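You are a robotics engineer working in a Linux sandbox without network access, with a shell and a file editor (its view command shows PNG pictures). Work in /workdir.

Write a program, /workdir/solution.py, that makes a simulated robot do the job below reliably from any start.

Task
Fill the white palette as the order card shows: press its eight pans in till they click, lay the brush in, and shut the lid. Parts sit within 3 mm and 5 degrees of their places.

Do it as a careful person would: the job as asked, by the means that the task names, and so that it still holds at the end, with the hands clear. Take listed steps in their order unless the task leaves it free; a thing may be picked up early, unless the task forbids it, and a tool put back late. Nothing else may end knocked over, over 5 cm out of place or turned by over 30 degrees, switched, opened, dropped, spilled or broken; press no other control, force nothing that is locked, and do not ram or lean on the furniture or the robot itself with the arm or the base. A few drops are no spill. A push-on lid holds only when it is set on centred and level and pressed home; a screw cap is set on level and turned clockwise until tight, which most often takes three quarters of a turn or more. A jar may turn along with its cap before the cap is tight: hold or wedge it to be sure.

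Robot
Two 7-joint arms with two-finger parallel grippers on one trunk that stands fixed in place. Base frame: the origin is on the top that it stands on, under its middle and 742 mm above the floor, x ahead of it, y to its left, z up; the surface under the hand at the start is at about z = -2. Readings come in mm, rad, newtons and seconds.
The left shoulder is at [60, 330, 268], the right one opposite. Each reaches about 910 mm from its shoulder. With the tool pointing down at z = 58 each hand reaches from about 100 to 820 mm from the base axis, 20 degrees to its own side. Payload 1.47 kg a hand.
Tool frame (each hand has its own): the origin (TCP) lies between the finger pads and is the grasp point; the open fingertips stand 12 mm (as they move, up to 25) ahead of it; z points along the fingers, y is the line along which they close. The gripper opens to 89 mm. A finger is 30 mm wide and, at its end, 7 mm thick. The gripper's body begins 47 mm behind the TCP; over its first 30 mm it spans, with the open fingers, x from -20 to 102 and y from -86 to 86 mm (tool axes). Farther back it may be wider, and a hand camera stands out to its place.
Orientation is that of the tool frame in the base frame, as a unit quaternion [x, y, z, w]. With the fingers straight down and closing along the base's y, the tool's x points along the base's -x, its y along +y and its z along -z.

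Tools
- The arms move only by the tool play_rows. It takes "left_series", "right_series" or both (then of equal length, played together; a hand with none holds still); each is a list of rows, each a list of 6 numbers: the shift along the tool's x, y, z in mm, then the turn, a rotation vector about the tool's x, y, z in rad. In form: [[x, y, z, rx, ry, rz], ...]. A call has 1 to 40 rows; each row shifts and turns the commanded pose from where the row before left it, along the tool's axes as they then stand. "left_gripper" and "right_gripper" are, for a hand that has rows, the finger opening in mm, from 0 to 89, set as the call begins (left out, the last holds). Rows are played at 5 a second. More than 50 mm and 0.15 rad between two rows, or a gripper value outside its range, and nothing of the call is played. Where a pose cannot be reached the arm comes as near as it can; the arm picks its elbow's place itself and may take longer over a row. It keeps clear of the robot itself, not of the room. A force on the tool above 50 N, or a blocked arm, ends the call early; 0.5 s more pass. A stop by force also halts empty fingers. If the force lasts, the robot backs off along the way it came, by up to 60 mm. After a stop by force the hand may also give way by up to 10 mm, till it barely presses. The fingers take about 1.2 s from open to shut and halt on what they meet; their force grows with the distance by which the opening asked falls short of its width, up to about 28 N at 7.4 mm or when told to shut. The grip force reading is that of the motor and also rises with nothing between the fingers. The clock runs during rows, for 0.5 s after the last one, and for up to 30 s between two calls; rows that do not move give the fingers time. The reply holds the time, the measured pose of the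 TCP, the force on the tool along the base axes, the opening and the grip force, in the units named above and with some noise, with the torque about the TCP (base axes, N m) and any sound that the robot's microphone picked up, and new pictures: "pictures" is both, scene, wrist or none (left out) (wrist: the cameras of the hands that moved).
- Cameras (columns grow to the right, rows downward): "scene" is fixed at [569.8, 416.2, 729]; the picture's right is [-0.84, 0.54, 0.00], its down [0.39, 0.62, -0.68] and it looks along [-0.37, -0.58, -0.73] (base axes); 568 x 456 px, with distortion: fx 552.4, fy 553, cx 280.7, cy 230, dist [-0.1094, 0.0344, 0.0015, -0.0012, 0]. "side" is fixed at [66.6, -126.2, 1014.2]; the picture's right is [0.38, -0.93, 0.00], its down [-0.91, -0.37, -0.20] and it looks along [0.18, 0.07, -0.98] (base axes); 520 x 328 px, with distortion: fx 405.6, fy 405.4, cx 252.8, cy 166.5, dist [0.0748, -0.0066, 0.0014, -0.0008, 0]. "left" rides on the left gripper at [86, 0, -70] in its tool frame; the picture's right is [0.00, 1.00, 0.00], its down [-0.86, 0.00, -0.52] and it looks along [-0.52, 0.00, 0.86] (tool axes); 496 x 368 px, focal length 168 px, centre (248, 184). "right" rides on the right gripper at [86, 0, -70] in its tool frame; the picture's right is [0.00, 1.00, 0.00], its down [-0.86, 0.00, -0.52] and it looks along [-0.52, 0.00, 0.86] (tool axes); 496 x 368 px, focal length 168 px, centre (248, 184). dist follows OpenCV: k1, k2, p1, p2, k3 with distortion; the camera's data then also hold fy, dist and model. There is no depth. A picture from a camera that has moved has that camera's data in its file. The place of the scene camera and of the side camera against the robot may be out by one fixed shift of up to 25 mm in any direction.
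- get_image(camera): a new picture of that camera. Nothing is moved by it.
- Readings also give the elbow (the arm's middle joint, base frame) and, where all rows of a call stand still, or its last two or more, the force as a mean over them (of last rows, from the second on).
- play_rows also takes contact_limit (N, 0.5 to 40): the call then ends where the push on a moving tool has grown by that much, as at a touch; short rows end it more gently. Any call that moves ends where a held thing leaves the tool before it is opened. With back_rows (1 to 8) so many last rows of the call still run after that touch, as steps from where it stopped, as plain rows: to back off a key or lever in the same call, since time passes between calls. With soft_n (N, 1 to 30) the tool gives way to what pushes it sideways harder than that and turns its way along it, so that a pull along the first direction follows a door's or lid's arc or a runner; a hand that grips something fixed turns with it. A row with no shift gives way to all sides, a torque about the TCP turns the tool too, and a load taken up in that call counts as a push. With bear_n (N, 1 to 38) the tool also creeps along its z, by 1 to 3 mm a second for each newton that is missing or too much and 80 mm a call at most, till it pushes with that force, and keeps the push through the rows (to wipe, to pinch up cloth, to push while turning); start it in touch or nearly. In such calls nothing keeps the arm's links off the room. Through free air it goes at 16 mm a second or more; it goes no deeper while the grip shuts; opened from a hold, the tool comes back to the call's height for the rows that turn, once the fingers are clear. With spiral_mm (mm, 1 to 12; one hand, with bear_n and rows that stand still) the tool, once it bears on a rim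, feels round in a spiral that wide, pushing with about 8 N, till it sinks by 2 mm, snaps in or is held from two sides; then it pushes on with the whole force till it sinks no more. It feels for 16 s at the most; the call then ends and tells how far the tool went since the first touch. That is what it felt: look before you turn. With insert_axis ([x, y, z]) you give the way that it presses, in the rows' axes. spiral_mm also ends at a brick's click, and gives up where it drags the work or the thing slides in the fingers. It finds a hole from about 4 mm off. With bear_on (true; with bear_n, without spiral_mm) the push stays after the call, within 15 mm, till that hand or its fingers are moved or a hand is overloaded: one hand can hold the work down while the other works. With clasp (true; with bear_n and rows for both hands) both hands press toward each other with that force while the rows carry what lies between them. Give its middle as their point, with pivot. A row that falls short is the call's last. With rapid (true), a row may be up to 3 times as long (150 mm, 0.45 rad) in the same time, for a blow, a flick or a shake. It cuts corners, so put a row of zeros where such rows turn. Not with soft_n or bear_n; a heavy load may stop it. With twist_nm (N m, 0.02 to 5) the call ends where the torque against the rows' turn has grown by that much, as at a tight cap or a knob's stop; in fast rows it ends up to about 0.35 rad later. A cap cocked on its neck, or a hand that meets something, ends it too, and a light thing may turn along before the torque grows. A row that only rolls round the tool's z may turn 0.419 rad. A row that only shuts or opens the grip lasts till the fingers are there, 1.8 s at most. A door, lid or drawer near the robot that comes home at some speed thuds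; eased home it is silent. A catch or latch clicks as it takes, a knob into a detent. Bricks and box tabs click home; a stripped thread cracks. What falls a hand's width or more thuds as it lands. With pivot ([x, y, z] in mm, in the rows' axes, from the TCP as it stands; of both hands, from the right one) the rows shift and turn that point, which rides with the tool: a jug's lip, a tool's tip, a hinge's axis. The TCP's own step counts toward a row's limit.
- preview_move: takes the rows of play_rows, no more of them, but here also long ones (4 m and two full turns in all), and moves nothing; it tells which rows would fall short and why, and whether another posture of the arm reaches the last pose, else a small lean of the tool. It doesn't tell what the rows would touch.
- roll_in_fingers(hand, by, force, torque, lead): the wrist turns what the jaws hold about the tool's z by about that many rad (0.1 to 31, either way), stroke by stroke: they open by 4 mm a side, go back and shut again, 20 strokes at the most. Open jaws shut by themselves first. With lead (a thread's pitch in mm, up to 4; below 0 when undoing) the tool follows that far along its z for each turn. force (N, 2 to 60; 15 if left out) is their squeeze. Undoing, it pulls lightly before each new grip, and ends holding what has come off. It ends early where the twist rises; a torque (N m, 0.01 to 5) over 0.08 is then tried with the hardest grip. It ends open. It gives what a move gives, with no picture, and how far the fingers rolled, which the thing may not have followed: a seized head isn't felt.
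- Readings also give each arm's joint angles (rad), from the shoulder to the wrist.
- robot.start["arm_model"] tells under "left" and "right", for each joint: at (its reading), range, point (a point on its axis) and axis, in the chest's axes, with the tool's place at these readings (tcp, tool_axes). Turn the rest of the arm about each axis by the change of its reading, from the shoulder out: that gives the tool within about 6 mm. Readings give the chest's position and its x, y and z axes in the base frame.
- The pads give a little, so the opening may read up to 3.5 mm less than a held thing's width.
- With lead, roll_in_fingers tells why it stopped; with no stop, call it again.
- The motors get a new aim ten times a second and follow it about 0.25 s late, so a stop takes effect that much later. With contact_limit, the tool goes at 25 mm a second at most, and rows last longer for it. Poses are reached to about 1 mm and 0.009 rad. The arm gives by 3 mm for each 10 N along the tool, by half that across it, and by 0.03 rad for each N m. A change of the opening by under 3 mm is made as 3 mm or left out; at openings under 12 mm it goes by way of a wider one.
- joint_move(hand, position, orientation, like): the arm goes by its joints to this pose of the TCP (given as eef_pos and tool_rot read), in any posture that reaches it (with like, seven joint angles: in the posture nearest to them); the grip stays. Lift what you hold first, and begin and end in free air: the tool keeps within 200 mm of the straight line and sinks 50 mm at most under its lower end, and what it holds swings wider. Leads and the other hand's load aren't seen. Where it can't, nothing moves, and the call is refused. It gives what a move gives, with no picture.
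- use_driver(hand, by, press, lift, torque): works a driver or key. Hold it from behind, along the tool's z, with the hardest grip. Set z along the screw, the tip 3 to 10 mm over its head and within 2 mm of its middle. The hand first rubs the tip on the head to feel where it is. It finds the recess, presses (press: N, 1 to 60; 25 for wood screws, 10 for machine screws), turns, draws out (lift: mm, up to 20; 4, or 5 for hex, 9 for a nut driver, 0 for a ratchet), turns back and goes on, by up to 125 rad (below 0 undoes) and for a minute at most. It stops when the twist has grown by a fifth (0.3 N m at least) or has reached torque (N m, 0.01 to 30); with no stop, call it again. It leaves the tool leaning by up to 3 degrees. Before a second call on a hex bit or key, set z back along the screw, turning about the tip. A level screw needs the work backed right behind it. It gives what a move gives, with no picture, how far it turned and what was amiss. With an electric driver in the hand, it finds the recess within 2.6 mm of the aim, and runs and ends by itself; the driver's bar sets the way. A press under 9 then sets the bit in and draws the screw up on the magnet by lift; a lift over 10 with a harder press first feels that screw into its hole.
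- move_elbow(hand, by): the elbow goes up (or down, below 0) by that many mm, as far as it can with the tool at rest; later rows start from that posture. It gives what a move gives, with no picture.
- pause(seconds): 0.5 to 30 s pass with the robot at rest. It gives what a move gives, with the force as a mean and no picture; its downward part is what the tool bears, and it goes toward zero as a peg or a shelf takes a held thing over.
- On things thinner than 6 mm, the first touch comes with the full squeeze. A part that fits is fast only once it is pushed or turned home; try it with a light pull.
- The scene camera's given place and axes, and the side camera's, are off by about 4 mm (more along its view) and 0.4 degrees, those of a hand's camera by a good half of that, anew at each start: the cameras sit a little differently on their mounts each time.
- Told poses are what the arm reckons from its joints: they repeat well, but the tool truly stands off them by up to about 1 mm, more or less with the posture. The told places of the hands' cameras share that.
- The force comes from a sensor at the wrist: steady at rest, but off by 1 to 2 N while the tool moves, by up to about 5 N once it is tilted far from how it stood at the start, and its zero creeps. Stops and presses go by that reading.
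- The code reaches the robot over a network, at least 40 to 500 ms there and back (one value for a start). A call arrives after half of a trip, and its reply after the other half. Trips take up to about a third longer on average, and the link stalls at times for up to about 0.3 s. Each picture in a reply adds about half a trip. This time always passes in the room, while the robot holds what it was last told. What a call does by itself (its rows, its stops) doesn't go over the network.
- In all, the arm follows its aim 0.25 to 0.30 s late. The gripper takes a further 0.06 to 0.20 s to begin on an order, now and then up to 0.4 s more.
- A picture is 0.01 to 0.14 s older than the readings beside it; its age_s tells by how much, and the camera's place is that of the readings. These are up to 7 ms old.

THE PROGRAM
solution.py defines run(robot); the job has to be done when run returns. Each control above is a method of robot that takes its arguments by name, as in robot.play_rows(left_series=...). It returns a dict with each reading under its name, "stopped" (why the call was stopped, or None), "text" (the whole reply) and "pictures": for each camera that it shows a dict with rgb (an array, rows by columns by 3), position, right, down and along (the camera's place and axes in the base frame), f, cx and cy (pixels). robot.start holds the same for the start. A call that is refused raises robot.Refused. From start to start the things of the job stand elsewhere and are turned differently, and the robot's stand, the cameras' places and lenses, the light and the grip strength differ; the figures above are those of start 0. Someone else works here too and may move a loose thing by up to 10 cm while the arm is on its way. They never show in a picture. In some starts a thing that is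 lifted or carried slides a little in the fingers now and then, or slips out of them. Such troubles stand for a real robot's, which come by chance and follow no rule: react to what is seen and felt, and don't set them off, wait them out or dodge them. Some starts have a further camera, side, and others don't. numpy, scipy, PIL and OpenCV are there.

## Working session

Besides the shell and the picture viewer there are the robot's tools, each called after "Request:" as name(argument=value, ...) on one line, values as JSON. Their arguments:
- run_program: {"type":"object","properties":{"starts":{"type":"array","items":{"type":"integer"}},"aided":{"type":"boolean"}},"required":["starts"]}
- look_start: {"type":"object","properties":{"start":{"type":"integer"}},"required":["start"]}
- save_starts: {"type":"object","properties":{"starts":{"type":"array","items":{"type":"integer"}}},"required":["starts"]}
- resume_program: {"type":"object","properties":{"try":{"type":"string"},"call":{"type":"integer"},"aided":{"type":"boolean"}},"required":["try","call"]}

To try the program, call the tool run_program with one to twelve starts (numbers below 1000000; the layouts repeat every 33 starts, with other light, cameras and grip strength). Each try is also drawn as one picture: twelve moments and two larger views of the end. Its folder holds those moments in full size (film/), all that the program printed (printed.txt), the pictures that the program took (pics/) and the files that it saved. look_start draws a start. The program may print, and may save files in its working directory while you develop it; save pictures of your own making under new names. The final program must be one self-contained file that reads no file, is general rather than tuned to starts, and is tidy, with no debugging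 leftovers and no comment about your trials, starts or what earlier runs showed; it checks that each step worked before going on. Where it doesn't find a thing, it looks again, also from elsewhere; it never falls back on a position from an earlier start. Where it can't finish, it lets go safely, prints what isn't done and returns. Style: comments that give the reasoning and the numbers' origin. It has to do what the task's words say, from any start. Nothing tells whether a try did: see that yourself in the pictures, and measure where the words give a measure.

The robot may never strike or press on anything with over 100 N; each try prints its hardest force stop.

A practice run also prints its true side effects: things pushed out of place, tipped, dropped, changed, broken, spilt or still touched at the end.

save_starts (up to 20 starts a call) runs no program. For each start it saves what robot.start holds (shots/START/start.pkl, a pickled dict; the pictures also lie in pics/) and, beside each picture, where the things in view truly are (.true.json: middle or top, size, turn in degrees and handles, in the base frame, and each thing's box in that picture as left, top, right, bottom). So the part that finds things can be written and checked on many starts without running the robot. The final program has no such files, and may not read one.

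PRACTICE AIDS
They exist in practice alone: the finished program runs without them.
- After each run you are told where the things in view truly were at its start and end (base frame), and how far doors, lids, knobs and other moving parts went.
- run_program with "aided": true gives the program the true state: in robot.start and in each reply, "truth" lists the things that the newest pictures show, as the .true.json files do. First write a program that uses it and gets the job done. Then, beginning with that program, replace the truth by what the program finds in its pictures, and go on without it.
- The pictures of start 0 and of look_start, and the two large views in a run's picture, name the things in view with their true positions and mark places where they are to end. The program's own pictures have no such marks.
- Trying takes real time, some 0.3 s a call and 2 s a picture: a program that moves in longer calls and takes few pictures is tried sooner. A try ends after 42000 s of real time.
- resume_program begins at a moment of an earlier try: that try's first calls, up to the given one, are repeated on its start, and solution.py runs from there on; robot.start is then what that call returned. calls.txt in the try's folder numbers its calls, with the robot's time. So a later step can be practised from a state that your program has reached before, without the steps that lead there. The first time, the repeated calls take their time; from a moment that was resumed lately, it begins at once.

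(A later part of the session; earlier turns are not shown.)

```bash
cd /workdir && cat src/s3_arms.py src/s4_view.py
```

```text
# =============================================================================================
# Moving the arms
# =============================================================================================
def rows_through(start, poses):
    """The rows of play_rows that lead from one pose through the others."""
    rows = []
    for (p0, R0), (p1, R1) in zip([start] + poses, poses):
        rows.append(np.r_[(p1 - p0) @ R0, Rotation.from_matrix(R0.T @ R1).as_rotvec()].tolist())
    return rows


class Arms:
    """The robot's controls in terms of poses in the base frame."""

    def __init__(self, robot, room):
        self.robot, self.room = robot, room
        self.heard = ''
        self.note(robot.start)
        # Rows count from the commanded pose, which differs from the measured one under load.
        self.aim = {hand: self.pose(hand) for hand in HANDS}

    def note(self, reply):
        self.reading = reply
        self.heard += ' '.join(line for line in reply.get('text', '').splitlines() if line.startswith('heard'))
        self.room.posture = {hand: np.array(reply[f'{hand}_joint angles']) for hand in HANDS}
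        return reply

    def pose(self, hand):
        return (np.array(self.reading[f'{hand}_eef_pos']),
                Rotation.from_quat(self.reading[f'{hand}_tool_rot']).as_matrix())

    def opening(self, hand):
        return self.reading[f'{hand}_gripper_width']

    def force(self, hand):
        return np.array(self.reading[f'{hand}_ft_force'])

    def play(self, hand, poses, opening=None, **options):
        """One row to each pose. A stop that wasn't asked for is a setback."""
        if opening is not None:
            options[f'{hand}_gripper'] = float(opening)
        for first in range(0, len(poses), 40):
            part = poses[first:first + 40]
            rows = rows_through(self.aim[hand], part)
            reply = self.note(self.robot.play_rows(**{f'{hand}_series': rows}, **options))
            if 'out of reach' in reply['text']:
                self.aim[hand] = self.pose(hand)
                if reply['stopped'] or np.linalg.norm(self.aim[hand][0] - part[-1][0]) > 2:
                    raise Setback(f'the {hand} arm falls short')
            elif not reply['stopped']:
                self.aim[hand] = part[-1]
            elif 'as much as was asked' in reply['stopped']:
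                start, (end, R) = self.aim[hand][0], part[-1]
                way = (end - start) / np.linalg.norm(end - start)
                self.aim[hand] = start + way * ((self.pose(hand)[0] - start) @ way), R
                break
            else:
                self.aim[hand] = self.pose(hand)
                raise Setback(reply['stopped'])
        return reply

    def move(self, hand, p, R=None, step=25., rest=0, **options):
        """Straight to a pose, then some rows at rest."""
        p0, R0 = self.aim[hand]
        spin = np.zeros(3) if R is None else Rotation.from_matrix(R0.T @ R).as_rotvec()
        count = int(max(np.linalg.norm(p - p0) / step, np.linalg.norm(spin) / .13)) + 1
        shares = np.r_[np.arange(1, count + 1) / count, np.ones(rest)]
        poses = [(p0 + (p - p0) * s, R0 @ Rotation.from_rotvec(spin * s).as_matrix()) for s in shares]
        return self.play(hand, poses, **options)

    def shift(self, hand, by, **options):
        return self.move(hand, self.aim[hand][0] + by, **options)

    def touch(self, hand, by, limit=3., step=1.5):
        """Feel along a line; True at a touch. The limit lies above the 2 N that motion alone reads."""
        return bool(self.shift(hand, by, step=step, contact_limit=limit)['stopped'])

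    def press(self, hand, sound):
        """From a touch, push down harder step by step till the sound is heard, and let go.

        Returns how low the TCP came.
        """
        start, idle = self.aim[hand][0], self.force(hand) * [1, 1, 0]
        for _ in range(20):
            force = self.force(hand) - idle
            if sound in self.heard or force[2] > 42:  # catches take about 35 N at most, and calls stop at 50 N
                break
            # A millimetre adds 3.3 N at most. Under load the tool also strays sideways and would
            # drag the palette, so it gives way to that force.
            self.shift(hand, np.r_[.15 * force[:2], -min(3.5, (47 - force[2]) / 3.3)], rest=2)
        lowest = self.pose(hand)[0][2]
        self.move(hand, start + 2 * UP, step=6)
        return lowest

    def set_opening(self, hand, opening):
        self.play(hand, [self.aim[hand]], opening)
        return self.opening(hand)

    def swing(self, hand, q):
        """To a posture by the joints, or if that is refused, along the same way of the tool by rows."""
        p, R = link_frames(hand, q)[-1]
        try:
            reply = self.note(self.robot.joint_move(hand=hand, position=p.tolist(), like=q.tolist(),
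                                                    orientation=Rotation.from_matrix(R).as_quat().tolist()))
        except self.robot.Refused:
            poses = list(zip(*link_frames(hand, between(hand, self.room.posture[hand], q)[1:])[-1]))
            for part in (poses[first:first + 40] for first in range(0, len(poses), 40)):
                rows = {f'{hand}_series': rows_through(self.aim[hand], part)}
                if 'would fall short' in self.robot.preview_move(**rows)['text']:
                    raise Setback(f'the {hand} arm refuses its way') from None
                self.play(hand, part)
            return
        self.aim[hand] = self.pose(hand) if reply['stopped'] else (p, R)
        if reply['stopped']:
            raise Setback(reply['stopped'])

    def travel(self, hand, goal, load=None, ignore=()):
        """Round the obstacles to a posture; load is the Box that the hand holds, in its frame."""
        tool = hand_spheres(self.opening(hand))
        if load is not None:
            spheres = load.spheres()
            tool = np.r_[tool, np.c_[placed(spheres, load.p, load.R), spheres[:, 3]]]
        way = find_way(self.room, hand, goal, tool, 18., ignore) or find_way(self.room, hand, goal, tool, 5., ignore)
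        if way is None:
            raise Setback(f'the {hand} arm finds no free way')
        for q in way:
            self.swing(hand, q)

    def park(self, hand, q=None):
        q = parks(self.room, hand)[0] if q is None else q
        if abs(self.room.posture[hand] - q).max() > .3:
            self.travel(hand, q)

    def approach(self, reach, load=None):
        """To the point above a pose. Empty fingers travel at the narrower of their two openings."""
        hand = reach.hand
        self.park(OTHER[hand], reach.other)
        change = 0 if load is not None else reach.opening - self.opening(hand)
        if change < -1.5:
            self.set_opening(hand, reach.opening)
        self.travel(hand, reach.posture, load)
        if change > 1.5:
            self.set_opening(hand, reach.opening)

    def back_off(self, hand):
        """Out from among the things after a setback: back along the fingers or straight up."""
        p, R = self.aim[hand] = self.pose(hand)
        tool = hand_spheres(self.opening(hand))

        def space(by):
            centres = placed(tool, p + by, R)
            gaps = np.minimum(box_distance(centres, self.room.obstacles()), centres[:, 2] - self.room.table)
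            return (gaps - tool[:, 3]).min()

        if space(0) < 20:
            self.shift(hand, max((-40 * R[:, 2], 40 * UP, 0 * UP), key=lambda by: space(by) + space(by / 2)), step=12)


# =============================================================================================
# Vision: pictures, and outlines fitted to them
# =============================================================================================
CORNERS = np.array(list(itertools.product((-.5, .5), repeat=3)))
RING = turn(2, np.linspace(0, 2 * np.pi, 16, endpoint=False))[:, :, 0]
BALL = np.concatenate([np.roll(RING, k, axis=1) for k in range(3)])


def hull_points(box):
    if not box.rounding:
        return box.p + (CORNERS * box.size) @ box.R.T
    core = CORNERS * (box.size - [2 * box.rounding, 2 * box.rounding, 0])
    return box.p + (core[:, None] + RING * box.rounding).reshape(-1, 3) @ box.R.T


def grid(origin, first, second, first_ticks, second_ticks):
    """Points of a plane; rows run along the second axis, columns along the first."""
    return origin + first_ticks[None, :, None] * first + second_ticks[:, None, None] * second


class View:
    """A hand camera's picture, with the pixels marked in which the robot itself is seen."""

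    def __init__(self, picture, tool_pose, opening, posture, offset):
        self.rgb = picture['rgb'].astype(np.float32)
        self.p, self.R = tool_pose
        self.opening = opening
        self.tones = self.labels = None
        self.origin = np.array(picture['position']) + self.R @ offset
        self.axes = np.array([picture['right'], picture['down'], picture['along']]).T
        self.f, self.centre = picture['f'], np.array([picture['cx'], picture['cy']]) - .5
        self.free = np.ones(self.rgb.shape[:2], np.float32)
        y, z = opening / 2, finger_reach(opening)
        for side in (1, -1):
            tip, finger, knuckle, body = [self.p + (CORNERS * size + middle) * [1, side, 1] @ self.R.T for middle, size in (
                ((0, y + 3, z - 7), (32, 9, 16)), ((0, y + 5, z - 28), (33, 14, 28)),
                ((0, y + 17, z - 56), (26, 36, 28)), ((0, 45, -59), (46, 90, 26)))]
            for part in (tip, finger, knuckle, body):
                self.cover(self.free, part)
        for hand in HANDS:
            centres, radii = arm_spheres(hand, posture[hand], np.zeros((0, 4)))
            for centre, radius in zip(centres[0], radii):
                if (centre - self.origin) @ self.axes[:, 2] > radius / 2:
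                    self.cover(self.free, centre + BALL * (radius + 3))
        for box in STAND:
            self.cover(self.free, hull_points(box))

    def project(self, points):
        local = (points - self.origin) @ self.axes
        return self.centre + self.f * local[..., :2] / local[..., 2:].clip(2)

    def cover(self, mask, points):
        cv2.fillConvexPoly(mask, cv2.convexHull(self.project(points).round().astype(np.int32)), 0)

    def without(self, boxes):
        """The free pixels, less those that the boxes hide."""
        mask = self.free.copy()
        for box in boxes:
            self.cover(mask, hull_points(box))
        return mask

    def sample(self, image, points):
        return lookup(image, self.project(points))


def lookup(image, pixels):
    """The image's values at pixel positions of any shape; zero outside."""
    flat = pixels.astype(np.float32).reshape(-1, pixels.shape[-2], 2)
    parts = [cv2.remap(image, flat[i:i + 30000], None, cv2.INTER_LINEAR) for i in range(0, len(flat), 30000)]
    return np.concatenate(parts).reshape(pixels.shape[:-1] + image.shape[2:])


def edge(a, b, bright, spacing=2.):
    """Points along an edge, short of its corners, as (point, direction, direction to the bright side)."""
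    a, b = np.array(a, float), np.array(b, float)
    length = np.linalg.norm(b - a)
    along = (b - a) / length
    points = np.linspace(a + 2 * along, b - 2 * along, max(int(length / spacing), 2))
    return np.stack(np.broadcast_arrays(points, along, np.array(bright, float)), 1)


def find_edges(view, grey, mask, edges, reach):
    """For each edge point the steepest rise across it within reach pixels: (pixel, normal, trust)."""
    at = view.project(edges[:, 0])
    normal = (view.project(edges[:, 0] + edges[:, 1]) - at)[:, ::-1] * [1, -1]
    normal /= np.linalg.norm(normal, axis=1, keepdims=True) + 1e-9
    normal *= np.sign(((view.project(edges[:, 0] + edges[:, 2]) - at) * normal).sum(1, keepdims=True))
    steps = np.arange(-reach - 1, reach + 1.1, .25)
    line = at[:, None] + steps[:, None] * normal[:, None]
    profile = lookup(grey, line)
    rise = profile[:, 6:] - profile[:, :-6]
    rows, peak = np.arange(len(at)), rise[:, 1:-1].argmax(1) + 1
    before, top, after = (rise[rows, peak + k] for k in (-1, 0, 1))
    fraction = ((before - after) / (2 * (before - 2 * top + after) - 1e-6)).clip(-1, 1)
    found = at + (steps[peak + 3] + .25 * fraction)[:, None] * normal
    contrast = top / (profile[rows, peak + 3] + 10)
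    seen = lookup(mask, np.stack([at, found - 1.5 * normal, found + 1.5 * normal])).min(0) > .99
    return found, normal, np.where(seen, ((contrast - .03) / .15).clip(0, 1) * (top >= np.maximum(before, after)), np.nan)


def fit_outline(sights, outline, start, leeway, reaches):
    """Parameters that lay outline(parameters, view) on the edges of the (view, grey, mask) sights.

    leeway says how far each may be expected to lie from its start. Also returns how many of the
    outline's points lie on an edge, and how many are in view.
    """
    # One more unknown: by how many pixels glare makes the bright side look larger.
    start, leeway = np.r_[start, 0], np.r_[leeway * np.ones(len(start)), .5]
    x = start
    for reach in reaches:
        found = [find_edges(view, grey, mask, outline(x[:-1], view), reach) for view, grey, mask in sights]
        trust = np.concatenate([edges[2] for edges in found])

        def misses(x):
            return np.concatenate([((view.project(outline(x[:-1], view)[:, 0]) - pixel) * normal).sum(1)
                                   for (view, _, _), (pixel, normal, _) in zip(sights, found)]) - x[-1]

        for scale in (reach, reach / 3, reach / 4):
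            weight = np.sqrt(np.nan_to_num(trust) / (1 + (misses(x) / scale) ** 2))
            x = least_squares(lambda x: np.r_[weight * misses(x), (x - start) / leeway], x, method='lm').x
    return x[:-1], ((abs(misses(x)) < .6) & (trust > .2)).sum(), np.isfinite(trust).sum()


def camera_error(view):
    """How far the camera sits off its told place (tool axes), from the dark fingers' outline.

    Also returns the share of that outline that was found.
    """
    y, z = view.opening / 2, finger_reach(view.opening)
    finger = np.concatenate([edge((-14, y + .2, z - 1.4), (12, y + .2, z - 1.4), (0, 0, 1)),
                             edge((-14.1, y + .2, z - 26), (-14.1, y + .2, z - 2), (-1, 0, 0)),
                             edge((16.2, y + .5, z - 2.5), (16.2, y + 7.5, z - 2.5), (0, 0, 1), .8),
                             edge((16.2, y + 7, z - 17), (16.2, y + 7, z - 2), (0, 1, 0)),
                             edge((12, y + 11.1, z - 33), (12, y + 11.1, z - 19), (0, 1, 0))])
    edges = np.concatenate([finger, finger * [1, -1, 1]]) @ view.R.T
    edges[:, 0] += view.p
    grey = view.rgb.mean(2)
    everywhere = np.ones_like(grey)
    normal = find_edges(view, grey, everywhere, edges, 1)[1]
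    trials = np.array(list(itertools.product(np.arange(-9, 9.1, 1.5), repeat=3)))
    pixels = view.project(edges[:, 0] - (trials @ view.R.T)[:, None])
    shade = np.log(grey + 20)
    contrast = (lookup(shade, pixels + 2 * normal) - lookup(shade, pixels - 2 * normal)).mean(1)
    error, found, count = fit_outline([(view, grey, everywhere)], lambda x, _: edges - np.outer([1, 0, 0], view.R @ x),
                                      trials[contrast.argmax()], 30, (3, 1.5))
    return error, found / count
```

```bash
cd /workdir && cat src/s5_scene.py
```

```text
# =============================================================================================
# Vision: finding the things
# =============================================================================================
# Colours as multiples of the table's red, green and blue in the same picture, which cancels a
# camera's cast and exposure, each with the least and most that shade and light scale it by.
PAN_COLOURS = {'white': (1.36, 1.51, 1.75, .5, 1.4), 'pink': (1.38, .92, 1.32, .5, 1.4),
               'gold': (1.22, 1.08, .52, .5, 1.4), 'orange': (1.31, .73, .41, .5, 1.4),
               'teal': (.29, .91, 1.03, .5, 1.4), 'brown': (.63, .46, .41, .5, 1.4),
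               'purple': (.72, .43, 1.17, .5, 1.4), 'black': (.32, .34, .42, .3, 1.5),
               'blue': (.35, .53, 1.47, .5, 1.4), 'green': (.85, 1.22, .43, .5, 1.4)}
COLOURS = {**PAN_COLOURS, 'handle': (1.24, 1.07, 1.27, .5, 1.25), 'table': (1., 1., 1., .35, 1.6)}
WHITE = np.array(COLOURS['white'][:3])
GAMMA = 2.2
# The arms stand on thin grey plates, which are in nobody's way but have the colour of black powder.
PLATES = [Box((50, 330 * side, 0), np.eye(3), (186, 136, 60)) for side in (1, -1)]


def tone(colour):
    """Two measures of hue, and brightness, which counts less since shadows change it."""
    r, g, b = np.moveaxis(np.log(colour + .1), -1, 0)
    return np.stack([r - g, b - g, (r + g + b) / 9], -1)


def table_colour(view, room, known=None):
    """The bare table's colour in a view: midway between the arms, or once that is known, near the hand."""
    middle, half = ((250, 0), 150) if known is None else (view.p[:2], 1.1 * view.origin[2])
    ticks = np.linspace(-half, half, 70)
    points = grid(np.r_[middle, room.table], *np.eye(3)[:2], ticks, ticks)
    colours = view.sample(cv2.blur(view.rgb, (3, 3)), points)[view.sample(view.free, points) > .99]
    if known is not None:
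        colours = colours[np.linalg.norm(tone(colours / known)[:, :2], axis=1) < .1]
    return np.median(colours, 0) if len(colours) > 100 or known is None else known


def label(view, table):
    """Give each pixel the nearest of the named colours; table is the table's colour in this view."""
    shades = np.concatenate([np.outer(np.geomspace(*colour[3:], 8), colour[:3]) for colour in COLOURS.values()])
    # Sheen adds a little white light to a colour, and the camera clips what is brighter than 255.
    light = shades ** GAMMA
    shades = np.stack([shades, (light + .05 * light.mean(1, keepdims=True) * WHITE ** GAMMA) ** (1 / GAMMA)], 1)
    samples = tone(np.minimum(shades.reshape(-1, 3), 255 / table)).astype(np.float32)
    view.tones = tone(cv2.GaussianBlur(view.rgb, (0, 0), .6) / table).astype(np.float32)
    view.labels = (view.tones @ samples.T - (samples ** 2).sum(1) / 2).argmax(-1) // 16


def lid_frame(room):
    """The black bars and the tab of the lid, whose glass hides nothing."""
    lid = room.lid()
    bars = [((side * 100, 3, 0), (12, 97, 15)) for side in (1, -1)]
    bars += [((0, 3 + side * 43, 0), (210, 12, 15)) for side in (1, -1)] + [((0, -47, 0), (36, 12, 15))]
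    return [Box(lid.at(*middle), lid.R, size) for middle, size in bars]


class TopView:
    """Labelled views laid on a level plane, each counting by how sharply it sees a cell."""

    def __init__(self, views, z, low, high, step, hidden=()):
        self.views, self.z, self.low, self.step = views, z, np.array(low, float), step
        self.points = grid(z * UP, *np.eye(3)[:2], np.arange(low[0], high[0], step), np.arange(low[1], high[1], step))
        self.pixels, self.weights = [], []
        for view in views:
            depth = ((self.points - view.origin) @ view.axes[:, 2]).clip(30)
            pixels_per_mm2 = (view.f ** 2 * (view.origin[2] - z) / depth ** 3).astype(np.float32)
            self.pixels.append(view.project(self.points).astype(np.float32))
            # Under 0.04 pixels per square mm a pan's colour is lost in the blur.
            free = lookup(view.without(hidden), self.pixels[-1]) > .99
            self.weights.append(free * (pixels_per_mm2 - .04).clip(0))
        self.seen = (sum(self.weights) > .005).astype(np.float32)

    def mean(self, images):
        total = sum(weight * lookup(image, pixels) for image, pixels, weight in zip(images, self.pixels, self.weights))
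        return self.seen * total / (sum(self.weights) + 1e-9)

    def share(self, **parts):
        """How much each cell shows of the named colours, each with the given weight."""
        value = np.array([parts.get(name, 0) for name in COLOURS], np.float32)
        return self.mean([value[view.labels] for view in self.views])

    def sees(self, box):
        """The share of a thing's place that is in view."""
        points = box.p[:2] + patch(box.size) @ box.R[:2, :2].T
        return lookup(self.seen, (points - self.low) / self.step).mean()

    def hide(self, box, margin=2.):
        self.seen[(abs(box.local(self.points))[..., :2] < box.size[:2] / 2 + margin).all(2)] = 0

    def blurred(self, share, size):
        return cv2.blur(share, (int(size / self.step) | 1,) * 2)

    def match(self, pattern, where, spacing, angles):
        """Where a pattern, a list of (image, points), gathers the highest values: (score, x, y, yaw)."""
        pattern = [(np.dstack([image, self.seen]), points) for image, points in pattern]

        def score(trials):
            R, total = turn(2, trials[:, 2])[:, :2, :2].astype(np.float32), 0
            for image, points in pattern:
                cells = (trials[:, None, :2] - self.low + points @ R.transpose(0, 2, 1)) / self.step
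                value, seen = lookup(image, cells).mean(1).T
                # What is partly hidden earns less, but what speaks against it counts nearly in full.
                total = total + np.minimum(2 * value / (seen + 1), 1.25 * value / (seen + .25))
            return total

        skip = max(int(spacing / self.step), 1)
        seeds = self.points[::skip, ::skip, :2][where[::skip, ::skip]]
        if not len(seeds):
            return 0., 0., 0., 0.
        trials = np.concatenate([np.c_[seeds, np.full(len(seeds), angle)] for angle in angles])
        best = trials[np.concatenate([score(part) for part in np.split(trials, len(angles))]).argmax()]
        around = np.array(list(itertools.product(np.linspace(-1, 1, 7), repeat=3)))
        for scale in (1, .5, .25, .25):
            trials = best + around * scale * [spacing, spacing, angles[1] - angles[0]]
            scores = score(trials)
            best = trials[scores > scores.max() - .005].mean(0)
        return scores.max(), *best


def patch(size, middle=(0, 0), spacing=3.):
    """Points that fill a rectangle."""
    ticks = [np.linspace(-side / 2, side / 2, int(side / spacing) + 1 + (side > 0)) for side in size[:2]]
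    return np.array(list(itertools.product(*ticks))) + middle


def border(size, spacing=3.):
    points = patch(size, spacing=spacing)
    return points[(abs(points) > np.array(size[:2]) / 2 - .01).any(1)]


def find_thing(top, name, near=None, on_table=True):
    """A pan, the brush or its stand as (score, Box); the top view's plane is where its colour lies."""
    if name == 'brush':
        share, face, size, sink = top.share(handle=1, pink=.8), HANDLE - [0, 1], BRUSH, 3
    elif name == 'stand':
        share, face, size, sink = top.share(black=1), BRUSH_STAND[:2], BRUSH_STAND, 2
    else:
        # The powder leaves a metal rim of 1 mm. Pale pink and warm white come close to the handle's colour.
        share = top.share(**{name: 1}, handle=.5 * (name in ('pink', 'white')))
        face, size, sink = PAN[:2] - 2, PAN, 4
    # On a plate of its own colour, only its rim sets a thing off.
    plate = np.float32(box_distance(top.points, PLATES * (name in ('black', 'stand'))) < 0)
    where = (top.blurred(share, face.min()) > .3) & (top.blurred(share * (1 - plate), 2 * face.max()) < .6)
    if near is not None:
        where &= np.linalg.norm(top.points[..., :2] - near.p[:2], axis=2) < 25
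    pattern = [(share, patch(face - 2)), (-share * (.5 + 1.5 * plate), border(face + 3)),
               (-.5 * share * (1 - plate), border(face + 7)),
               (.5 * on_table * (top.share(table=1) - top.seen) * (1 - plate), border(face + 24, 6))]
    score, x, y, yaw = top.match(pattern, where, 4, np.radians(np.arange(0, 180, 12)))
    if near is not None:
        yaw = near.yaw + wrap(yaw - near.yaw, np.pi)
    return score, Box((x, y, top.z - sink), turn(2, yaw), size)


def find_held_pan(view, pan):
    """A pan between the fingers, set right along the pads by the edges of its powder, 18 mm apart."""
    ticks = np.arange(-20, 20, .1)
    points = grid(pan.at(0, 0, PAN[2] / 2), pan.R[:, 0], pan.R[:, 1], ticks, np.arange(-10., 10.5))
    profile = view.sample(view.rgb, points).mean(0)
    slope = np.linalg.norm(ndimage.gaussian_filter1d(profile, 3, axis=0, order=1), axis=1)
    # White powder has faint edges, so the calm between them counts as much as their strength.
    strength = np.log(slope / (profile.mean(1) + 10) + .003)
    score = np.roll(strength, 90) + np.roll(strength, -90) - 2 * ndimage.maximum_filter1d(strength, 125)
    middle = np.where(abs(ticks) < 8, score, -np.inf).argmax()
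    ends = [ticks[end - 10 + slope[end - 10:end + 11].argmax()] for end in (middle - 90, middle + 90)]
    return Box(pan.at(np.mean(ends), 0, 0), pan.R, PAN)


def find_held_brush(view, brush):
    """The brush between the fingers, set right lengthwise by the two ends of its pink handle."""
    ticks = np.arange(-70, 70, .25)
    points = grid(brush.at(0, 0, 5), brush.R[:, 0], brush.R[:, 1], ticks, np.arange(-2., 2.5))
    rise = ndimage.gaussian_filter1d(view.sample(view.tones, points)[..., 0].mean(0), 5, order=1)
    length = int(HANDLE[0] / .25)
    return Box(brush.at(ticks[(rise[:-length] - rise[length:]).argmax()] + HANDLE[0] / 2, 0, 0), brush.R, BRUSH)


def find_palette(top, filled):
    """The palette's rough place from its white deck with the black hollows, as (score, Box)."""
    # In blue the deck is 1.75 times as bright as the table, and the hollows are darker still.
    shade = top.mean([(view.tones @ np.float32([-1 / 3, 2 / 3, 3]) * 2 - .2).clip(-1, 1) for view in top.views])
    light = [patch((24, 30), (side * 84, TROUGH_V), 8) for side in (1, -1)]
    light += [patch((196, 0), (0, v), 8) for v in (-43, -1.5)] + [patch((0, 30), (u, WELL_V), 8) for u in (-99, 99)]
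    dark = [patch(WELL - 8, (u, WELL_V), 10) for well, u in enumerate(WELL_U) if well not in filled]
    dark += [patch(TROUGH - 8, (0, TROUGH_V), 10)]
    where = np.minimum(top.blurred(np.float32(shade > .4), 100), top.blurred(np.float32(shade < -.4), 100)) > .03
    score, x, y, yaw = top.match([(shade, np.concatenate(light)), (-shade, np.concatenate(dark))], where, 6,
                                 np.radians(np.arange(0, 360, 5)))
    return score / 2, Box((x, y, top.z - DECK[2]), turn(2, yaw), DECK)


def rectangle(middle, size, bright):
    """The four edges of a rectangle on the deck, bright outside (1) or inside (-1)."""
    corner = [np.r_[middle + size * [a, b] / 2, DECK[2]] for a, b in ((-1, -1), (1, -1), (1, 1), (-1, 1))]
    outward = [(0, -1, 0), (1, 0, 0), (0, 1, 0), (-1, 0, 0)]
    return [edge(corner[i], corner[(i + 1) % 4], bright * np.array(outward[i]), 2 if i % 2 else 3) for i in range(4)]


def fit_palette(views, room, palette, hidden=()):
    """The palette's exact pose from the edges of its deck, or None if they aren't there."""
    # The hinge blurs the edges at the back, and the pans hide those of their wells.
    sides = [side for outline in (rectangle((0, TROUGH_V), TROUGH, 1), rectangle((0, 0), DECK[:2], -1))
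             for side in outline[:2] + outline[3:]]
    for well, u in enumerate(WELL_U):
        sides += rectangle((u, WELL_V), WELL, 1) * (well not in room.filled)
    sides, hidden = np.concatenate(sides), [*hidden] + [room.seat(well, 5) for well in room.filled]
    edges, sights = {}, []
    for view in views:
        # Where the camera sees much of the white wall under an edge, it seems shifted: leave it out.
        ray = palette.local(view.origin) - sides[:, 0]
        edges[view] = sides[(ray * sides[:, 2]).sum(1) > -.25 * ray[:, 2]]
        # White differs most from the table in blue; blur leaves edges in place only in linear light.
        sights.append((view, 255 * (view.rgb[..., 2] / 255) ** GAMMA, view.without(hidden)))

    def pose(x):
        return palette.p + x[:3], palette.R @ turn(2, x[3] / 100)

    def outline(x, view):
        p, R = pose(x)
        return edges[view] @ R.T + np.outer([1, 0, 0], p)

    x, found, count = fit_outline(sights, outline, np.zeros(4), 30, (4, 2, 1.5))
    return Box(*pose(x), DECK) if found > max(.55 * count, 30) else None


def find_lid_angle(views, room, leeway=None):
    """The angle at which the lid's black frame lies on dark lines in the views."""
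    bars = [edge((side * 100, -42, 0), (side * 100, 20, 0), (1, 0, 0)) for side in (1, -1)]
    bars = np.concatenate(bars + [edge((-100, -40, 0), (100, -40, 0), (0, 1, 0), 4)])
    angles = np.radians(np.arange(0, 137, 1.))
    if leeway is not None:
        angles = angles[abs(angles - room.lid_angle) < leeway]
    lids = [room.lid(angle) for angle in angles]
    points = np.array([lid.p + bars[:, 0] @ lid.R.T for lid in lids])
    ahead = points + np.array([bars[:, 1] @ lid.R.T for lid in lids])
    score = count = 0
    for view in views:
        at = view.project(points)
        across = (view.project(ahead) - at)[..., ::-1] * [1, -1]
        depth = ((points - view.origin) @ view.axes[:, 2:]).clip(30)
        across *= (10 * view.f / depth + 1) / (np.linalg.norm(across, axis=2, keepdims=True) + 1e-9)
        lines = np.stack([at - across, at, at + across])
        left, middle, right = lookup(np.log(view.rgb.mean(2) + 20), lines)
        seen = lookup(view.free, lines).min(0) > .99
        score, count = score + (seen * (np.minimum(left, right) - middle).clip(0, .7)).sum(1), count + seen.sum(1)
    return angles[ndimage.gaussian_filter1d(score / (count + 40), 1.5).argmax()]


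def card_at(distance, yaw, along=0.):
    """The card's face as a Box whose origin is the middle of its foot, with v up the slope."""
    R = turn(2, yaw - np.pi / 2)
    return Box(R @ [along, distance, 0], R @ turn(0, CARD_SLOPE), (CARD_WIDTH, CARD_LENGTH, 0))


def find_card(views, table):
    """The order card, which leans across the table, from its row of swatches: (score, face)."""
    inked = np.concatenate([patch(SWATCH - 12, (u, SWATCH_V), 24) for u in SWATCH_U]
                           + [patch((230, 0), (0, v), 30) for v in (186, 222)])  # the brush's dark ground
    blank = np.concatenate([patch((0, 50), (u, SWATCH_V), 17) for u in np.r_[SWATCH_U - 22.2, 180]]
                           + [patch((330, 0), (0, v), 30) for v in (95, 171)]
                           + [patch((30, 30), (u, 204), 15) for u in (-150, 150)])
    pattern = np.c_[np.r_[inked, blank], np.zeros(len(inked) + len(blank))]
    images = [np.dstack([np.log(view.rgb.min(2) + 30) * view.free, view.free]) for view in views]

    def best_of(trials):
        R = turn(2, trials[:, 1] - np.pi / 2)
        local = pattern @ turn(0, CARD_SLOPE).T + np.c_[trials[:, [2, 0]], np.full(len(R), table)][:, None]
        points, scores = local @ R.transpose(0, 2, 1), 0
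        for view, image in zip(views, images):
            values = view.sample(image, points)
            (ink, ink_seen), (paper, paper_seen) = values[:, :len(inked)].mean(1).T, values[:, len(inked):].mean(1).T
            # Paper is evenly bright, unlike a mix of table, wall and things.
            mean = paper / (paper_seen + 1e-6)
            uneven = abs(values[:, len(inked):, 0] - mean[:, None] * values[:, len(inked):, 1]).mean(1)
            scores = scores + ((mean - ink / (ink_seen + 1e-6)) * ink_seen * paper_seen - 1.5 * uneven).clip(0)
        return scores.max(), *trials[scores.argmax()]

    places = np.array(list(itertools.product(np.arange(380., 640, 8), [0], np.arange(-500., 500, 7))))
    best = max(best_of(places + [0, yaw, 0]) for yaw in np.radians(np.arange(-27, 28, 3)))
    around = np.array(list(itertools.product(np.linspace(-1, 1, 9), repeat=3)))
    for scale in (1, 1, .4):
        best = best_of(best[1:] + around * scale * [10, .03, 16])
    face = card_at(*best[1:])
    face.p[2] = table
    return best[0], face


def read_card(views, face):
    """The colours of the swatches from left to right, or None if one is hidden in all views."""
    colours = []
    for u in SWATCH_U:
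        swatch, paper = [face.p + np.c_[points, 0 * points[:, 0]] @ face.R.T for points in
                         (patch(SWATCH - 18, (u, SWATCH_V)), patch((80, 110), (u, SWATCH_V - 15)))]
        seen, view = max(((view.sample(view.free, swatch).mean() / np.linalg.norm(view.origin - swatch[0]), view)
                          for view in views), key=lambda pair: pair[0])
        if not seen:
            return None
        # The face is lit otherwise than the table; its paper, as white as the white powder, tells how.
        white = np.percentile(view.sample(view.rgb, paper), 88, axis=0) / WHITE
        colours.append(np.median(view.sample(view.rgb, swatch)[view.sample(view.free, swatch) > 0], 0) / white)
    known = tone(np.array([colour[:3] for colour in PAN_COLOURS.values()]))
    chosen = linear_sum_assignment(((tone(np.array(colours))[:, None] - known) ** 2).sum(2))[1]
    return [list(PAN_COLOURS)[i] for i in chosen]


def find_cartons(views, table, low, high):
    """Boxes round whatever looks like cardboard both at its foot and 85 mm higher."""
    tops = [TopView(views, table + height, low, high, 5.) for height in (0, 85)]
    brown = [(view.tones @ [1, -1, 0] > .2).astype(np.float32) for view in views]  # cardboard has 0.45, the table 0
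    foot, top = [top.mean(brown) > .5 for top in tops]
    solid = ndimage.binary_closing(foot, iterations=4) & ndimage.binary_closing(top | (tops[1].seen == 0), iterations=4)
    blobs, count = ndimage.label(ndimage.binary_opening(solid, iterations=4))
    cartons = []
    for blob in range(1, count + 1):
        middle, size, degrees = cv2.minAreaRect(tops[0].points[blobs == blob][:, :2].astype(np.float32))
        cartons.append(Box((*middle, table + 55), turn(2, np.radians(degrees)), (size[0] + 20, size[1] + 20, 116)))
    return cartons
```

```bash
cd /workdir && cat src/s6_eyes.py
```

```text
# =============================================================================================
# Looking round
# =============================================================================================
CAMERA = np.array([86., 0., -70.])  # in the tool frame
AREA = (-70, -800), (560, 720)  # all of the table that the hands can reach
# The left hand's first round as (x, y, z, yaw, tilt): the card, then the table from its middle outward.
TOUR = [(330, 110, 230, -2.95, -.7), (250, 120, 250, -np.pi / 2, 0), (310, 340, 250, -np.pi / 2, 0),
        (200, 520, 250, np.pi / 2, 0)]
MISSING, GLIMPSED, SEEN = range(3)
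LEAST_SCORE = .35  # things in plain view score 0.5 to 0.85, and the bare table nothing


def card_block(face, width=CARD_WIDTH):
    return Box(face.at(0, CARD_LENGTH / 2, -75), face.R, (width, CARD_LENGTH, 150))


class Eyes:
    """Takes pictures with the hand cameras and keeps the room up to date with what they show."""

    def __init__(self, robot, arms, room):
        self.robot, self.arms, self.room = robot, arms, room
        self.offset, self.table_colour = {}, {}
        # The loose things, look-alikes first: the brush has the colour of one pan, its stand of another.
        self.trust = dict.fromkeys(['brush', 'stand', *PAN_COLOURS], MISSING)
        self.taken = set()  # those in a hand or in their place
        self.misses, self.mirages = [], []
        self.palette_lost = False
        self.rng = np.random.default_rng(0)

    def shoot(self, hand):
        picture = self.robot.get_image(camera=hand)['pictures'][hand]
        return picture, self.arms.pose(hand), self.arms.opening(hand), self.room.posture

    def view(self, hand, shot=None):
        view = View(*(shot or self.shoot(hand)), self.offset[hand])
        label(view, table_colour(view, self.room, self.table_colour[hand]))
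        return view

    def tour(self, hand, shift):
        """One hand's round of views, which also tell how its camera sits and sees the table."""
        shots, side = [], SIDE[hand]
        self.arms.park(OTHER[hand])
        for *p, yaw, tilt in TOUR:
            pose = (p + shift) * [1, side, 1], pointing_down(yaw * side, tilt)
            found = best_posture(self.room, hand, *pose, hand_spheres(89))
            if found is not None:
                self.arms.travel(hand, found[0])
                shots.append(self.shoot(hand))
        if not shots:
            raise Setback(f'the {hand} hand gets no view of the table')
        views = [View(*shot, np.zeros(3)) for shot in shots]
        errors, shares = map(np.array, zip(*map(camera_error, views)))
        self.offset[hand] = np.median(errors[shares >= .8 * shares.max()], 0)
        self.table_colour[hand] = table_colour(min(views, key=lambda view: np.hypot(*view.p[:2])), self.room)
        return [self.view(hand, shot) for shot in shots]

    def survey(self, shift):
        """Find everything; returns the colours that the card asks for."""
        room, arms = self.room, self.arms
        for hand in HANDS:
            if arms.pose(hand)[0][2] < 315:  # the card, the tallest thing, ends at 265
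                arms.move(hand, np.r_[arms.aim[hand][0][:2], 320], step=45)
        # Till they are found, the card may lean anywhere ahead, and cartons or the lid stand anywhere.
        room.fixed = [card_block(card_at(400, 0), 900), Box((300, 0, 50), np.eye(3), (900, 1800, 130))]
        inner_first = sorted(HANDS, key=lambda hand: SIDE[hand] * arms.pose(hand)[0][1])
        views = [view for hand in inner_first for view in self.tour(hand, shift)]
        if not self.refind_palette(views, *AREA):
            raise Setback("the palette isn't in sight")
        room.lid_angle = find_lid_angle(views, room)
        score, face = find_card([view for view in views if view.R[0, 2] > .3], room.table)
        order = read_card(views, face) if score > .4 else None  # the card scores 1 or more
        if order is None:
            raise Setback("the order card isn't in sight")
        room.fixed = [card_block(face)] + find_cartons(views, room.table, (250, -900), (720, 900))
        self.notice(views, *AREA, 1.5)
        return order

    def refind_palette(self, views, low, high, hidden=()):
        score, rough = find_palette(TopView(views, self.room.table + DECK[2], low, high, 3., hidden), self.room.filled)
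        return score > .35 and self.refit_palette(views, rough, hidden)

    def refit_palette(self, views, rough, hidden):
        palette = fit_palette(views, self.room, rough, hidden)
        if palette is not None:
            self.room.palette, self.room.table = palette, palette.p[2]
        return palette is not None

    def check_palette(self, view, hidden=()):
        """Measure the palette anew; False if it isn't where it was, so that plans have to change."""
        old = self.room.palette
        if not (self.refit_palette([view], old, [*hidden, *lid_frame(self.room)])
                or self.refind_palette([view], old.p[:2] - 240, old.p[:2] + 240, hidden)):
            self.palette_lost = True
            raise Setback("the palette isn't where it was")
        new = self.room.palette
        return np.linalg.norm(new.p - old.p) + 100 * abs(wrap(new.yaw - old.yaw)) < 12

    def seek_palette(self):
        for _ in range(6):
            view = self.look_at(self.room.palette.p + np.r_[self.rng.uniform(-60, 60, 2), 8], (250, 320))
            if view is not None and (self.refit_palette([view], self.room.palette, lid_frame(self.room))
                                     or self.refind_palette([view], *AREA)):
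                self.room.lid_angle, self.palette_lost = find_lid_angle([view], self.room), False
                return
        raise Setback("the palette isn't in sight")

    def notice(self, views, low, high, step):
        """Bring the loose things up to date. One that is missing stays an obstacle where it was."""
        room = self.room
        top = TopView(views, room.table + 9, low, high, step, [room.deck(12), *lid_frame(room), *room.fixed])
        for mirage in self.mirages:
            top.hide(mirage)
        for name in [name for name in self.trust if name not in self.taken]:
            old = room.things[name] if self.trust[name] else None
            in_view = 1 if old is None else top.sees(old)
            if in_view > .5:
                score, thing = find_thing(top, name, old)
                if old is not None and score < LEAST_SCORE * in_view ** 3:
                    self.trust[name] = MISSING
                    score, thing = find_thing(top, name)
                trust = SEEN if score > .45 and top.sees(thing) > .95 else GLIMPSED
                # A glimpse is no reason to doubt a good look, unless it shows the thing elsewhere.
                if score >= LEAST_SCORE and (trust >= self.trust[name] or np.linalg.norm(thing.p - old.p) > 12):
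                    room.things[name], self.trust[name] = thing, trust
            if name not in PAN_COLOURS and self.trust[name]:
                top.hide(room.things[name])

    def take(self, name):
        del self.room.things[name]
        self.taken.add(name)

    def put(self, name, thing, trust):
        self.room.things[name], self.trust[name] = thing, trust
        self.taken.discard(name)

    def missed(self, name):
        """A thing couldn't be had where it seemed to lie; the third time, that was something else."""
        thing, self.trust[name] = self.room.things[name], MISSING
        self.misses.append(thing)
        if sum(np.linalg.norm(thing.p - miss.p) < 15 for miss in self.misses) > 2:
            self.mirages.append(thing)

    def glance(self, view):
        middle = (view.p + view.origin)[:2] / 2
        self.notice([view], middle - 190, middle + 190, 1.2)

    def on_deck(self, view, name, height):
        """A thing that lies on the palette with its colour at that height, or None."""
        room = self.room
        hidden = [room.seat(well) for well in room.filled] + lid_frame(room)
        top = TopView([view], room.table + height, room.palette.p[:2] - 150, room.palette.p[:2] + 150, 1., hidden)
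        score, thing = find_thing(top, name, on_table=False)
        return thing if score > LEAST_SCORE and room.over_deck(thing.p) else None

    def look_at(self, point, heights=(170, 250)):
        """A view of a point from a new side with a clear line of sight, or None if there is none."""
        room, rng = self.room, self.rng
        blinds = STAND + room.fixed + lid_frame(room)
        blinds += [Box(SHOULDER[hand] * [1, 1, .6], np.eye(3), (100, 100, 320), 50) for hand in HANDS]
        options = []
        for _ in range(150):
            R = pointing_down(rng.uniform(-np.pi, np.pi))
            # These directions lie in the sharp part of the picture, ahead of the fingers.
            camera = point + rng.uniform(*heights) * R @ [rng.uniform(.1, .55), rng.uniform(-.7, .7), -1]
            hidden = (box_distance(np.linspace(point + 22 * RING[::2], camera, 35), blinds) < 1).any(0).mean()
            options.append((hidden + np.linalg.norm(camera - point) / 600, camera - R @ CAMERA, R))
        for _, p, R in sorted(options, key=lambda option: option[0]):
            for hand in sorted(HANDS, key=lambda hand: np.linalg.norm(self.arms.pose(hand)[0] - p)):
                reach = plan_reach(room, hand, p + R[:, 2], R, self.arms.opening(hand), back=1.)
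                if reach is not None and reach.cost < .7:
                    self.arms.approach(reach)
                    return self.view(hand)
        return None

    def seek(self, name):
        """Make sure of where a thing is: look where it was, where things hide, then everywhere."""
        room = self.room
        nooks = [room.palette.at(u, 95, 0)[:2] for u in (-70, 70)]
        nooks += [(x, y * side) for side in (1, -1) for x, y in ((-10, 420), (10, 170))]
        rest = [(x, y * side) for side in (1, -1) for x, y in ((180, 90), (370, 90), (370, 300), (180, 300),
                                                               (130, 500), (330, 500), (230, 670))]
        places = [np.r_[xy, room.table + 9] for xy in nooks + rest]
        if name in room.things:
            last = room.things[name].p
            places = [last, last] + sorted(places, key=lambda place: np.linalg.norm(place - last))
        glimpses = 0
        while self.trust[name] != SEEN and not (self.trust[name] and glimpses >= 2):
            if not places:
                raise Setback(f"the {name} one isn't to be found")
            glimpses += self.trust[name]
            view = self.look_at(room.things[name].p if self.trust[name] else places.pop(0))
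            if view is not None:
                self.glance(view)
                dropped = None if self.trust[name] or name in ('white', 'black') else self.on_deck(view, name, 16)
                if dropped is not None:
                    room.things[name] = dropped
                    break
        self.trust[name] = SEEN
```

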